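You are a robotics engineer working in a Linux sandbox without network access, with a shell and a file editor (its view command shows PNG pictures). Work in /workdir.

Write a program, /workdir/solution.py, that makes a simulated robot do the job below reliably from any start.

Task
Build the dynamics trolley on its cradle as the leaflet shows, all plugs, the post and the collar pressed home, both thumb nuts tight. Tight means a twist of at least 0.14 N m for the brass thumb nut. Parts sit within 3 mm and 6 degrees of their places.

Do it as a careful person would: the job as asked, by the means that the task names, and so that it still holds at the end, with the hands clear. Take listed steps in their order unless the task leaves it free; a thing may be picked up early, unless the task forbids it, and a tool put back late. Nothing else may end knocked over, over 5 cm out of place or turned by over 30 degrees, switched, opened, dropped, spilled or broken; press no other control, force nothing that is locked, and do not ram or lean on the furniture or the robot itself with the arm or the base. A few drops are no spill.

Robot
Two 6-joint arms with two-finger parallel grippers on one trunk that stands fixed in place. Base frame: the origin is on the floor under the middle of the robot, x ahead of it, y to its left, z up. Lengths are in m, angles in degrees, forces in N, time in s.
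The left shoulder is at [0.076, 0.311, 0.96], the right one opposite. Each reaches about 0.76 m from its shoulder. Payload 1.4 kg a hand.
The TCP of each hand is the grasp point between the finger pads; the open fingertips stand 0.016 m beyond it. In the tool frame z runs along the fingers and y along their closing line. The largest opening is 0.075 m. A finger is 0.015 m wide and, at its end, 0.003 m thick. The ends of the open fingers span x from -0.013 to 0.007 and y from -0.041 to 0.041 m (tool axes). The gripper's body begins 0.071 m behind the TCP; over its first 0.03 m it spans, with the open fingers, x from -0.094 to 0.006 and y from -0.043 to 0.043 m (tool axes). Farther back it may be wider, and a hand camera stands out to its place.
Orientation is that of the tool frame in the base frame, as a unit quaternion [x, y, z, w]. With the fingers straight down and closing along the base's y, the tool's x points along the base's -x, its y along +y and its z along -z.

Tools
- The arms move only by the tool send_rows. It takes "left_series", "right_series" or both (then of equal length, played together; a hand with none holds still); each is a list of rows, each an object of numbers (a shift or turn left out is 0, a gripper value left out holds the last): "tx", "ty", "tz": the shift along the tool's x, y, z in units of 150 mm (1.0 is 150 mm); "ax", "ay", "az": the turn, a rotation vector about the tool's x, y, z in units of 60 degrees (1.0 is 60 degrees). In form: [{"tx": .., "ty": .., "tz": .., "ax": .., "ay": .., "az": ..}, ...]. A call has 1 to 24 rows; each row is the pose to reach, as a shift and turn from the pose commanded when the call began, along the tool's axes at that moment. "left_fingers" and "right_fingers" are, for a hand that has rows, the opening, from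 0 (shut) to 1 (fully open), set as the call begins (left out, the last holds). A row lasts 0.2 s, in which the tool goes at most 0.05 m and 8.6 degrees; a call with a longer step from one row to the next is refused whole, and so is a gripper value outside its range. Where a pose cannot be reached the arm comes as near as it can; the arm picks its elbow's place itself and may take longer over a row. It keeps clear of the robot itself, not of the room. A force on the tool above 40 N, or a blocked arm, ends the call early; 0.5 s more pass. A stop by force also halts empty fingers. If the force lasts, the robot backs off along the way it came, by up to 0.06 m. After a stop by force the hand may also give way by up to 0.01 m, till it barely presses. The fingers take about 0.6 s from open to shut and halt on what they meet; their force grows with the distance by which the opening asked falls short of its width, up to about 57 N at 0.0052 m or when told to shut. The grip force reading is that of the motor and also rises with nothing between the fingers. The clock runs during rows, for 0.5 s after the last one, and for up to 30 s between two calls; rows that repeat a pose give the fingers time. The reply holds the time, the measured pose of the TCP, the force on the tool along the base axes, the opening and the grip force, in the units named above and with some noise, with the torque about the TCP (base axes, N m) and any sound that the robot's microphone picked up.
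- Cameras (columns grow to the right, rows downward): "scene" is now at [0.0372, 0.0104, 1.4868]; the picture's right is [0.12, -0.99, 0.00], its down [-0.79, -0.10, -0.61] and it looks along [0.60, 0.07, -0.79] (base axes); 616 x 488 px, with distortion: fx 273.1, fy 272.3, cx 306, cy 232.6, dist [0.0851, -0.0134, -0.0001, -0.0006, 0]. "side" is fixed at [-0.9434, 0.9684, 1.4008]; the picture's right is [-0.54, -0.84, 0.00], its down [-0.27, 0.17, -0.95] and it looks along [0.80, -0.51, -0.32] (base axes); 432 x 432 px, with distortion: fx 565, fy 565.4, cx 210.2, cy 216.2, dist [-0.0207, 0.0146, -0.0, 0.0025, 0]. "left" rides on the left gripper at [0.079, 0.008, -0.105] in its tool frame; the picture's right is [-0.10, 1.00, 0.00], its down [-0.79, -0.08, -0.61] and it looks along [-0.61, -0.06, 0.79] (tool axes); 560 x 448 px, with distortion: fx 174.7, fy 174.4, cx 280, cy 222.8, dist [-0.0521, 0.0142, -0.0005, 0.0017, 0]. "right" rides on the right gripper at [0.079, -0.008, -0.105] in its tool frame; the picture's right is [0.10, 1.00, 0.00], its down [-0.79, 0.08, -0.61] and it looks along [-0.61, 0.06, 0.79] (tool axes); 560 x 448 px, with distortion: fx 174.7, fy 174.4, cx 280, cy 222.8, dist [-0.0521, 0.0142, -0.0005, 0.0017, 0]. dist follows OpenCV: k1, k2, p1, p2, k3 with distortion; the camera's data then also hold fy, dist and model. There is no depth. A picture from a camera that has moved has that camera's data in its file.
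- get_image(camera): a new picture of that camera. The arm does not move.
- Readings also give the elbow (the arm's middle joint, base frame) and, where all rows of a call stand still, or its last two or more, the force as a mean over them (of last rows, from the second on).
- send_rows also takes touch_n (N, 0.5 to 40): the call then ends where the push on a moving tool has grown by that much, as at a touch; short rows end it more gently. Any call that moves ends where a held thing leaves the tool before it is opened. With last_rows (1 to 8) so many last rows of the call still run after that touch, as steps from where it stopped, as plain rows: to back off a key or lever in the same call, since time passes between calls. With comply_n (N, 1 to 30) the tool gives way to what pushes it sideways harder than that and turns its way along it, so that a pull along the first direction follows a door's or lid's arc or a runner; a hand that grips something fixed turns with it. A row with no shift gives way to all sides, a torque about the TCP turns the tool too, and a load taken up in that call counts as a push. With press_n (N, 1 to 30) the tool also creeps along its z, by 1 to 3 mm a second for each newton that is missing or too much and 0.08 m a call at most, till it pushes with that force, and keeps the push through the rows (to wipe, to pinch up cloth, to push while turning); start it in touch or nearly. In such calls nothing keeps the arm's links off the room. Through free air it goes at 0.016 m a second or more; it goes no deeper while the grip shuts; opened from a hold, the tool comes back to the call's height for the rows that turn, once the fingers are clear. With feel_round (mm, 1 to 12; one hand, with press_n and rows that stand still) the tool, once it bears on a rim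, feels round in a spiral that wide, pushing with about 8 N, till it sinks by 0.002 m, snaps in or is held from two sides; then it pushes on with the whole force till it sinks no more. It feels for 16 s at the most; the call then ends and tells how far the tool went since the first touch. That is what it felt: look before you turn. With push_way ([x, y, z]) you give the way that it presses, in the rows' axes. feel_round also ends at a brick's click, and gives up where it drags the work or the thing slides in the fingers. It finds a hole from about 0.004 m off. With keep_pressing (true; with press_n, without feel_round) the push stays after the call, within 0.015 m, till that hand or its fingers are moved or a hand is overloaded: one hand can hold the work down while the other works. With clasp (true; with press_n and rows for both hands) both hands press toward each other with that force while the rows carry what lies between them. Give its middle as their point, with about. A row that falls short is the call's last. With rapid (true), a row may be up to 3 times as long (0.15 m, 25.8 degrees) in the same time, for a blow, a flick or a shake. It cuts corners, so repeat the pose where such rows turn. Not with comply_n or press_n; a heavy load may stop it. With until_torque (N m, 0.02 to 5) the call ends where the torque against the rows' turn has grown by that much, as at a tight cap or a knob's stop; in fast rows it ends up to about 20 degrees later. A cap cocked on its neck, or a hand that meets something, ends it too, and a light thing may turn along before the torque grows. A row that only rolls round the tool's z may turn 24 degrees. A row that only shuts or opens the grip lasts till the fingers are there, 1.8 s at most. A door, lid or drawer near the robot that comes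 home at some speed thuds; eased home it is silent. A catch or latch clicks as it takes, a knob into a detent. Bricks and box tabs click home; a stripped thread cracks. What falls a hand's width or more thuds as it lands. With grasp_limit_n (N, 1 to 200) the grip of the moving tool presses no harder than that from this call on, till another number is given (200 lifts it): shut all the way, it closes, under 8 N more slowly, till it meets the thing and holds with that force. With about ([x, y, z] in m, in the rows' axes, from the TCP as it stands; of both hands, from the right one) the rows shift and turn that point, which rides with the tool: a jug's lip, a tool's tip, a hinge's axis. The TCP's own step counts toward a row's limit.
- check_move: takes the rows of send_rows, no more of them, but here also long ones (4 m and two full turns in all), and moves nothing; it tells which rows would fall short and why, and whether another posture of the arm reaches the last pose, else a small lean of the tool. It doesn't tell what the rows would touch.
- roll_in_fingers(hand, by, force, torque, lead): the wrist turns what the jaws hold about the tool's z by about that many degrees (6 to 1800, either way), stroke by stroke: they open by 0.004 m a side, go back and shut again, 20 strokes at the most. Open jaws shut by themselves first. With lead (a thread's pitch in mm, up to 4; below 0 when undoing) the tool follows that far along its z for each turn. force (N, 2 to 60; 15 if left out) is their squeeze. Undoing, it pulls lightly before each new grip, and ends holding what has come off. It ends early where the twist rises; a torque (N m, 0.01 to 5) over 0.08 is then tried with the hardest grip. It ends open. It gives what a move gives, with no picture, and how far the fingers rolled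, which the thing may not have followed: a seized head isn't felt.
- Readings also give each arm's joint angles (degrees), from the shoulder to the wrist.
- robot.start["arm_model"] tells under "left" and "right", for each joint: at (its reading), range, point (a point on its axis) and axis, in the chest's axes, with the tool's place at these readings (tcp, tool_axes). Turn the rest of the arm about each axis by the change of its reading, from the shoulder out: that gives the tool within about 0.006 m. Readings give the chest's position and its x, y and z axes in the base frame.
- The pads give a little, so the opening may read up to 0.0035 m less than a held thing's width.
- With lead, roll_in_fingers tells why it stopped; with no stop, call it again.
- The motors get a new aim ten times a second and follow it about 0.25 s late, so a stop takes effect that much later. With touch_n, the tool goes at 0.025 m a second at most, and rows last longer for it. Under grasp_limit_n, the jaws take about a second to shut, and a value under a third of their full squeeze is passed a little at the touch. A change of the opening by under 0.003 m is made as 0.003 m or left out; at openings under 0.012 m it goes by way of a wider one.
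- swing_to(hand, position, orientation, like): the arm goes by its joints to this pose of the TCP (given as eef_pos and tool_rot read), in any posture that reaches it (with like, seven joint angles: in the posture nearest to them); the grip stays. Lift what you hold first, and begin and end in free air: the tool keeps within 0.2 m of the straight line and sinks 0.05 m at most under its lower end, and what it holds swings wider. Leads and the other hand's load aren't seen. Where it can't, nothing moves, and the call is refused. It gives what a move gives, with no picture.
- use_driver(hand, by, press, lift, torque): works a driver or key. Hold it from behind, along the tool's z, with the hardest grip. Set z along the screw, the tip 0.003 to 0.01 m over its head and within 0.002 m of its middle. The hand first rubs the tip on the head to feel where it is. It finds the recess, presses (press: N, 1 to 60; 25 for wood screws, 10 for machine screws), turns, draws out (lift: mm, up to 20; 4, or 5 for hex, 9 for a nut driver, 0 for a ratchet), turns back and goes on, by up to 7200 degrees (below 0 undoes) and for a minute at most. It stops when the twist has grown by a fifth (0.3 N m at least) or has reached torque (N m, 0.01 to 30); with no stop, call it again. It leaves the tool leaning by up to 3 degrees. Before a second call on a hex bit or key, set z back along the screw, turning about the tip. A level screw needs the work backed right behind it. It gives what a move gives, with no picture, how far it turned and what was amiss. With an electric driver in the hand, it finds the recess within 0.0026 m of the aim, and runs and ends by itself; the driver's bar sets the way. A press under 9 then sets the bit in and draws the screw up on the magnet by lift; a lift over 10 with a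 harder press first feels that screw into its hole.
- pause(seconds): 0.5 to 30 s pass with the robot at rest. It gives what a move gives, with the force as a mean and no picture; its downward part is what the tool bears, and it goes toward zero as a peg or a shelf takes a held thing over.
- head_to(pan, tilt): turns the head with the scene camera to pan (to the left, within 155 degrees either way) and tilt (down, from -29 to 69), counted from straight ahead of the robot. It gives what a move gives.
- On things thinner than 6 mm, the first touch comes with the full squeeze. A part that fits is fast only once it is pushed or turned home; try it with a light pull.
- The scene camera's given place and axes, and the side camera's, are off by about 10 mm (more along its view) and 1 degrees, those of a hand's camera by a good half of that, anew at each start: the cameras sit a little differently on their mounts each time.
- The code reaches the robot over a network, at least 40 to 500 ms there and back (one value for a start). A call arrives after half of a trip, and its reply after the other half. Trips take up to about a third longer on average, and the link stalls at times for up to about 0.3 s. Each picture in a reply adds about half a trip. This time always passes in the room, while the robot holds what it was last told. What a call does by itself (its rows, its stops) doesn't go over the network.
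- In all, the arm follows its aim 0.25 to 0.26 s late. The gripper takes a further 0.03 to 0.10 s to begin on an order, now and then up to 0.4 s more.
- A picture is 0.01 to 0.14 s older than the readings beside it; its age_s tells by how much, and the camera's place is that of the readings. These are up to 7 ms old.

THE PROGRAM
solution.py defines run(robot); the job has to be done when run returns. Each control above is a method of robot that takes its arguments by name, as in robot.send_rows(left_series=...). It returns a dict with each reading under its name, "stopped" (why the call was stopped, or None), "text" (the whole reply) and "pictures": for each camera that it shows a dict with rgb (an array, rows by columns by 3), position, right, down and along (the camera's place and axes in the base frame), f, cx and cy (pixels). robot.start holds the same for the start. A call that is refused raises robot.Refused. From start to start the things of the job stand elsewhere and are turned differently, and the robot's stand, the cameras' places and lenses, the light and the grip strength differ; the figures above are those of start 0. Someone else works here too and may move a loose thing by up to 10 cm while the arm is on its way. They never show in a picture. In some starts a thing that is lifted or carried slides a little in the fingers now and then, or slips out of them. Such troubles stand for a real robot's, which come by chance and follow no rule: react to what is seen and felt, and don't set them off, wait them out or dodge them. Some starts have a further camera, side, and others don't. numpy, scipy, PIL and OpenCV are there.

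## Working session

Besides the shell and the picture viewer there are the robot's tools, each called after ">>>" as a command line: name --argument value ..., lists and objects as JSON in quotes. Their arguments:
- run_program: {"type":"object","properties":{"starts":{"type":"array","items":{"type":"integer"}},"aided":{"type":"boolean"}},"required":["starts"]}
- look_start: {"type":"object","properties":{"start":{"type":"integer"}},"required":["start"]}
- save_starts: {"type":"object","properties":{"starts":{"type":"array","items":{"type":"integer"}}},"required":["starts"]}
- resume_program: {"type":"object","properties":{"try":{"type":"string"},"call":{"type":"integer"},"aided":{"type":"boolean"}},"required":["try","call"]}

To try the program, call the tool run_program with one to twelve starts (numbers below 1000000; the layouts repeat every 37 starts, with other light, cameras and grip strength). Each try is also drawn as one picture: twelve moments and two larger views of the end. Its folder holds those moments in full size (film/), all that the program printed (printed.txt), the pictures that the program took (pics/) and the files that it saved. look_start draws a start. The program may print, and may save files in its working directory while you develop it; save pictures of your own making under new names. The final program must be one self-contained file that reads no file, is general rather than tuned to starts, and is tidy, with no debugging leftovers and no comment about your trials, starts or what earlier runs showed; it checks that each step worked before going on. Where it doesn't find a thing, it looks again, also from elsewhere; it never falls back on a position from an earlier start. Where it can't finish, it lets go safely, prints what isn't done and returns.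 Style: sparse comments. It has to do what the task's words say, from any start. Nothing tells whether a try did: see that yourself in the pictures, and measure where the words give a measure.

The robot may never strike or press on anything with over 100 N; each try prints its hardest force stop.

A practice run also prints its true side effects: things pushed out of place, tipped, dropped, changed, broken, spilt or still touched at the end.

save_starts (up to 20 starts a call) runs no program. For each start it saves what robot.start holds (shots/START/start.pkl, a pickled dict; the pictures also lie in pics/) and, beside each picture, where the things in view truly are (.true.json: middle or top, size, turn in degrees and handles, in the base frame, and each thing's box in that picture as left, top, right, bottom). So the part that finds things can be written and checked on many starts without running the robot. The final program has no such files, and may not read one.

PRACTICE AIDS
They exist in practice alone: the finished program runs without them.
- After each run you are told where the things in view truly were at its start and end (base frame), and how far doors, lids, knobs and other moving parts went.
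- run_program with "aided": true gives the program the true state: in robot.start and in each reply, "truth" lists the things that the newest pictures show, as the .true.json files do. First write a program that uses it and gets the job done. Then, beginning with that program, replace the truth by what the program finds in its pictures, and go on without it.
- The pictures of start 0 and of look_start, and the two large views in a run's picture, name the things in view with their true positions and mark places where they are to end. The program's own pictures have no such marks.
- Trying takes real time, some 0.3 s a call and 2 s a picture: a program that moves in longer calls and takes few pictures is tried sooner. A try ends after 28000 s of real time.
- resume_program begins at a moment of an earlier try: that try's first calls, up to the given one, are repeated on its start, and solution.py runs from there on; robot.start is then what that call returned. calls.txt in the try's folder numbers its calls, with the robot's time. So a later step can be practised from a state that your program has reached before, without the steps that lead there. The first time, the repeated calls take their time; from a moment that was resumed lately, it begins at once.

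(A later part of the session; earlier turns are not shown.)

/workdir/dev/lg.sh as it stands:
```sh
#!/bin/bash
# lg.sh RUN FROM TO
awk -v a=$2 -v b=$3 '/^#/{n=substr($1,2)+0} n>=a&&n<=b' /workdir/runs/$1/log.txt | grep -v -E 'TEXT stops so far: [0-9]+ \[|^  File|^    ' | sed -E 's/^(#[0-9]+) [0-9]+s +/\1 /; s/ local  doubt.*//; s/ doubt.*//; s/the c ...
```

```bash
cd /workdir && for r in 033_start120 033_start125 033_start144 048_start317 036_start159 037_start220 037_start203; do echo == $r; awk '/PLAN deck/{on=1} /DONE/{on=0} on' runs/$r/log.txt | grep "locate\|ENTER" | sed -E 's/ [0-9]+s +/ /' | cut -c1-120; done; bash dev/lg.sh 048_start313 20 342 | grep "locate\|ENTER\|HOME\|settle\|closed"
```

```text
== 033_start120
#533 locate lr 0.48 moved [-0.3 -0.9 -0.1][-0.0 0.3 6.1] T[-1.7 -4.6 -0.0]/1 
#536 locate lr 0.55 moved [0.0 0.1 0.1][0.1 -0.1 0.1] T[-2.1 -4.3 -0.1]/0 
#558 ENTER deck True [-1.6 1.7 12.6]1 T[-2.7 -3.1 14.7]/1 F[0 0 0] lean 39
#566 locate lr 0.65 moved [-0.8 1.0 0.5][0.2 -0.3 -0.1] T[-2.1 -3.9 0.2]/0 
== 033_start125
#566 locate lr 0.54 moved [-0.3 -0.5 0.2][0.2 -0.1 5.3] T[-0.3 0.7 -0.8]/1 
#569 locate lr 0.62 moved [0.2 0.1 -0.2][-0.1 0.4 0.8] T[-0.5 1.2 -0.3]/0 
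#587 ENTER deck False [-2.6 -0.4 17.6]1 T[-2.5 0.2 18.5]/1 F[-2 1 2] lean 39
#612 ENTER deck False [-2.0 -0.8 17.3]2 T[-3.5 1.2 17.5]/2 F[3 -2 3] lean 40
#638 ENTER deck False [-2.8 -0.2 16.7]1 T[-1.5 0.2 17.5]/1 F[2 -1 -1] lean 39
#663 ENTER deck True [-0.9 0.4 12.3]2 T[-1.5 1.2 12.5]/2 F[4 -2 1] lean 40
#671 locate lr 0.64 moved [-0.2 -0.3 -0.1][0.5 -0.5 0.1] T[0.3 1.1 -0.8]/0 
== 033_start144
#748 locate lr 0.34 moved [1.0 0.4 2.4][-7.2 -0.0 1.2] T[-3.9 1.3 -2.7]/1 
#751 locate lr 0.49 moved [-0.7 0.3 -2.6][7.3 0.0 -0.5] T[-3.5 1.0 -0.2]/7 
#779 ENTER deck True [0.1 3.6 13.7]0 T[-3.7 2.1 14.5]/1 F[2 -1 1] lean 50
#787 locate lr 0.57 moved [0.6 -0.6 0.8][0.1 -0.2 0.1] T[-2.0 0.7 0.2]/0 
== 048_start317
#36 locate lr 0.63 moved [-0.2 0.1 -0.3][-0.3 -0.3 -5.7] T[-6.9 2.8 0.1]/1 
#39 locate lr 0.67 moved [0.0 0.1 0.0][0.1 -0.0 -0.1] T[-6.9 2.9 -0.8]/1 
#49 ENTER deck True [-0.7 1.1 9.9]1 T[-9.3 3.8 9.3]/1 F[1 -1 1] lean 39
#57 locate lr 0.71 moved [1.1 0.7 -0.2][0.5 -0.2 -0.4] T[-7.3 2.3 -0.2]/0 
== 036_start159
#438 locate lr 0.43 moved [-0.3 -0.7 0.0][0.4 -0.3 6.7] T? 
#441 locate lr 0.50 moved [0.0 0.6 -0.6][-0.4 0.4 0.5] T? 
#453 ENTER deck True [-2.3 -0.6 8.9]1 T? F[1 -1 1] lean 29
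#461 locate lr 0.64 moved [0.1 -0.3 0.8][-0.4 0.3 -0.0] T? 
== 037_start220
#437 locate lr 0.55 moved [0.1 -0.2 -0.1][0.5 0.2 6.6] T? 
#440 locate lr 0.62 moved [0.1 0.1 -0.2][-0.0 0.1 0.1] T? 
#460 ENTER deck True [-2.4 -0.2 12.7]1 T? F[1 -0 1] lean 39
#468 locate lr 0.66 moved [-0.3 0.7 0.1][0.9 -0.1 0.1] T? 
== 037_start203
#453 locate lr 0.24 moved [-0.5 -1.2 0.3][-0.7 -0.6 3.6] T? 
#456 locate lr 0.35 moved [0.0 -0.1 0.0][-0.1 0.0 0.1] T? 
#483 ENTER deck True [-2.0 1.3 11.6]0 T? F[1 0 1] lean 29
#491 locate lr 0.69 moved [0.1 1.3 0.6][0.5 -0.2 0.3] T? 
#27 closed 24.3/25.6 [-0.5 0.4 -0.7][0.1 -0.4 0.1]
#35 locate lr 0.67 moved [0.2 0.1 0][0.1 0.1 -0.2] T[-4.3 -0.4 0.5]/0 
#38 locate lr 0.63 moved [0.1 -0.1 0][0.3 0 -0.2] T[-3.2 -0.1 -0.3]/1 
#55 ENTER deck False [-1.1 -3.2 19.2]1 T[-4.0 -3.3 20.1]/1 F[-0 -1 3] lean 30
#74 ENTER deck False [-1.5 -2.2 19.4]1 T[-5.0 -2.3 20.1]/0 F[2 -1 3] lean 30
#92 ENTER deck False [-1.3 -3.4 19.4]0 T[-5.0 -3.3 20.1]/0 F[3 -3 6] lean 30
#111 ENTER deck False [-2.2 -4.6 19.6]0 T[-3.0 -5.3 20.1]/0 F[2 -2 4] lean 30
#115 locate lr 0.33 moved [-0.1 0.4 0][-1.1 0.4 -1.1] T[-3.4 -1.3 0.4]/0 
#121 settle 1.36 in 6
#135 ENTER deck False [-1.4 -2.6 19.0]1 T[-5.8 -2.6 19.9]/0 F[2 -2 5] lean 30
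#156 ENTER deck False [-2.0 -1.8 19.5]0 T[-3.8 -3.6 19.9]/2 F[-0 -0 4] lean 31
#175 ENTER deck False [-1.2 -3.5 19.4]1 T[-6.8 -3.6 19.9]/2 F[-0 -0 3] lean 31
#197 ENTER deck False [2.4 -1.1 19.1]1 T[0.2 -2.6 19.9]/2 F[2 -2 4] lean 32
#201 locate lr 0.49 moved [-0.1 0.2 -0.1][1.5 0.3 -3.0] T[-3.5 -1.7 -0.2]/2 
#207 settle 1.36 in 6
#219 ENTER deck False [-2.6 -1.2 19.4]2 T[-4.5 -2.8 20.8]/2 F[-2 -0 3] lean 30
#226 settle 1.22 in 6
#245 ENTER deck False [-1.1 -1.9 18.3]2 T[-6.5 -2.8 19.8]/2 F[3 -2 3] lean 31
#267 ENTER deck False [-2.5 -1.0 18.5]0 T[-4.5 -2.8 19.8]/0 F[1 1 3] lean 29
#293 ENTER deck False [-1.3 -0.4 18.9]0 T[-0.5 -2.8 19.8]/0 F[-1 -0 3] lean 29
#304 locate lr 0.65 moved [0 0.1 0][0.3 -0.2 -2.5] T[-3.2 -1.9 -0.1]/0 
#307 locate lr 0.64 moved [0 -0.1 0.1][0 -0.2 -0.3] T[-3.0 -0.9 0]/0 
#332 ENTER deck True [-3.9 0.6 11.9]1 T[-6.5 -1.9 11.8]/1 F[1 -0 -0] lean 30
#336 HOME deck True [-0.7 0 0.4]0 T[-4.5 -1.9 -0.2]/0 F[-1 -1 0]
#340 locate lr 0.74 moved [0.5 0.3 0.1][0 0.1 -0.2] T[-3.7 -1.2 0.1]/0 
```

```bash
cd /workdir && sed -n 80,176p src/e_belief.py; sed -n 1,13p dev/lib.py
```

```text
        outline, total = trace(), np.zeros(n)
        if len(outline.uv) < 10:
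            return {}
        A = self.between(anchor, camera)
        motion = outline.motion() @ twist_map(anchor.pose) @ A
        if np.median(((motion @ self.cover) * motion).sum((1, 2))) > 1.0:
            found = self.search(picture, camera, bodies, group, anchor)
            total = self.cover @ A.T @ np.linalg.solve(A @ self.cover @ A.T + 1e-12 * np.eye(6), found)
            self.nudge(total)
            outline = trace()
        for reach in (3, 2, 2):
            if len(outline.uv) < 10:
                self.restore(saved)
                return {}
            offset, weight = outline.measure(outline.uv, reach)
            across = np.einsum('ni,nij->nj', outline.normal, outline.motion())
            members = [(outline.body == k, bodies[k].twists() - camera.twists()) for k in wanted if k in outline.body]
            change = np.zeros(n)
            for _ in range(4):
                H, g = np.zeros((n, n)), np.zeros(n)
                for own, twists in members:
                    J, r = across[own], offset[own]
                    w = weight[own] / (1 + ((r - J @ (twists @ change)) / (reach / 3)) ** 2)
                    w /= 0.3 ** 2 * (1 + w.sum() / 60)
                    # Blur may swell or shrink a whole outline, so its size says little.
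                    swell = J.T @ w / (w.sum() + 0.25 ** -2)
                    H += twists.T @ (J.T @ (J * w[:, None]) - np.outer(swell, J.T @ w)) @ twists
                    g += twists.T @ (J.T @ (w * r) - swell * (w @ r))
                after = np.linalg.solve(np.eye(n) + self.cover @ H, self.cover)
                change = after @ (g + H @ total) - total
            self.nudge(change)
            total += change
            outline = trace()
            if norm(change @ np.swapaxes(motion, 1, 2)).max() < 0.4:
                break
        match = outline.match() if len(outline.uv) else np.zeros(0)
        if len(match) < 10 or match.mean() < 0.22:
            self.restore(saved)
            return {b: 0.0 for b in group}
        self.cover = (after + after.T) / 2
        return {bodies[k]: match[outline.body == k].mean() for k in wanted if (outline.body == k).sum() >= 8}

    def see(self, picture, camera, bodies, wanted):
        """Learns from one picture, group by group, the large and well known things first."""
        todo, scores = list(wanted), {}
        while todo:
            anchor = todo[0]
            slack = [np.diag(self.doubt(b, anchor)) @ np.repeat([1, b.shape.radius ** 2], 3) for b in todo]
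            group = [b for b, s in zip(todo, slack) if s < 2.0 ** 2]
            scores.update(self.fit(picture, camera, bodies, group))
            todo = [b for b in todo if b not in group]
        return scores


class Body:
    """A rigid thing, placed relative to its parent."""

    def __init__(self, belief, name, shape, parent, local, sigma):
        self.belief, self.name, self.shape, self.parent, self.local = belief, name, shape, parent, local.copy()
        self.slot = belief.enrol(self, sigma)

    @property
    def pose(self):
        return self.local if self.parent is None else self.parent.pose @ self.local

    @property
    def middle(self):
        return apply(self.pose, self.shape.centre) if self.shape else self.pose[:3, 3]

    def nudge(self, change):
        self.local = self.local @ step(change)

    def twists(self):
        out = np.zeros((6, len(self.belief.cover))) if self.parent is None else self.parent.twists()
        out[:, self.slot] = twist_map(self.pose)
        return out

    def attach(self, parent):
        """Gives the body a new parent and leaves it where it is."""
        F = np.eye(len(self.belief.cover))
        F[self.slot] = self.belief.between(self, parent)
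        self.belief.cover = F @ self.belief.cover @ F.T
        self.parent, self.local = parent, inv(parent.pose) @ self.pose

    def loosen(self, sigma, frame=None):
        """Adds doubt, given about the body's middle along the axes of a frame (the world's if None)."""
        axes = at(*self.middle)
        if frame is not None:
            axes[:3, :3] = frame[:3, :3]
        G = twist_map(inv(self.pose) @ axes) * sigma
        self.belief.cover[self.slot, self.slot] += G @ G.T

    def put(self, parent, local, sigma):
        """Forgets what was known and starts again from this place."""
        self.parent, self.local = parent, local.copy()
        self.belief.cover[self.slot] = self.belief.cover[:, self.slot] = 0
        self.loosen(sigma)
import sys,os,pickle,time,glob,traceback,json
sys.path.insert(0,'/workdir/dev')
for _f in sorted(glob.glob(os.environ.get('SRC','/workdir/src')+'/*.py')): exec(compile(open(_f).read(),_f,'exec'))
np.set_printoptions(precision=2,suppress=True,linewidth=170)
from show import grid,lab
from truth import things
def overlay(pic,cam,bodies,wanted,scale=3,box=None,flip=True):
    im=cv2.resize(np.clip(pic.rgb[...,::-1],0,255).astype(np.uint8),None,fx=scale,fy=scale,interpolation=cv2.INTER_CUBIC)
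    o=Outline(pic,cam,[(b.shape,b.pose) for b in bodies],[bodies.index(b) for b in wanted],3)
    if len(o.uv):
        for (u,v),m in zip((o.uv+.5)*scale-.5,o.match()): cv2.circle(im,(int(u*16),int(v*16)),13,(0,255,0) if m>.3 else (255,0,255),-1,cv2.LINE_AA,4)
    if box: im=im[box[1]*scale:box[3]*scale,box[0]*scale:box[2]*scale]
    return cv2.rotate(im,cv2.ROTATE_180) if flip else im
```

```bash
cd /workdir && ls && ls src runs && wc -l src/* && df -h . && free -m
```

```text
dev
pics
runs
shots
solution.py
src
start0
tmp
runs:
005_start0
006_start7
007_start7
008_start5
009_start5
010_start0
011_start1
011_start2
012_start2
013_start0
013_start6
014_start7
015_start7
016_start2
016_start7
017_start7
018_start7
019_start7
020_start7
021_start7
022_start11
022_start14
022_start2
023_start0
023_start19
023_start2
023_start23
023_start33
023_start7
024_start0
024_start19
024_start2
024_start23
024_start33
024_start7
025_start0
025_start1
025_start23
025_start26
025_start4
025_start7
026_start7
027_start0
027_start1
027_start14
027_start16
027_start2
027_start21
027_start23
027_start26
027_start30
027_start33
027_start6
027_start9
028_start38
028_start39
028_start41
028_start42
028_start43
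028_start44
028_start46
028_start54
028_start57
028_start63
028_start67
028_start70
029_start41
029_start42
029_start57
029_start67
030_start14
030_start15
030_start2
030_start29
030_start30
030_start5
030_start6
030_start9
031_start104
031_start14
031_start30
031_start43
031_start46
031_start67
031_start83
031_start88
031_start9
032_start14
032_start15
032_start17
032_start2
032_start21
032_start30
032_start5
032_start9
033_start113
033_start117
033_start120
033_start125
033_start126
033_start132
033_start141
033_start144
034_start125
035_start113
036_start148
036_start149
036_start151
036_start153
036_start155
036_start156
036_start159
036_start164
037_start188
037_start189
037_start195
037_start197
037_start202
037_start203
037_start205
037_start208
037_start211
037_start216
037_start219
037_start220
038_start208
039_start225
039_start235
039_start241
039_start242
039_start244
039_start246
039_start247
039_start249
039_start250
039_start251
039_start254
039_start258
040_start260
040_start261
040_start262
040_start264
040_start265
040_start267
040_start268
040_start276
041_start296
041_start297
041_start298
041_start299
041_start300
041_start301
041_start302
041_start304
041_start305
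041_start306
042_start297
042_start303
042_start307
042_start308
042_start309
042_start310
042_start311
042_start312
042_start313
042_start314
048_start303
048_start308
048_start309
048_start312
048_start313
048_start315
048_start316
048_start317

src:
a_geom.py
b_models.py
c_view.py
d_chain.py
e_belief.py
f_hand.py
g_cell.py
h_find.py
i_plan.py
j_build.py
k_turn.py
l_run.py
   219 src/a_geom.py
   185 src/b_models.py
   189 src/c_view.py
    71 src/d_chain.py
   176 src/e_belief.py
   137 src/f_hand.py
   265 src/g_cell.py
   427 src/h_find.py
   207 src/i_plan.py
   655 src/j_build.py
    91 src/k_turn.py
   172 src/l_run.py
  2794 total
Filesystem      Size  Used Avail Use% Mounted on
/dev/vda        252G  3.8G   78G   5% /
               total        used        free      shared  buff/cache   available
Mem:            3984         327        3534          13         354        3657
Swap:              0           0           0
```

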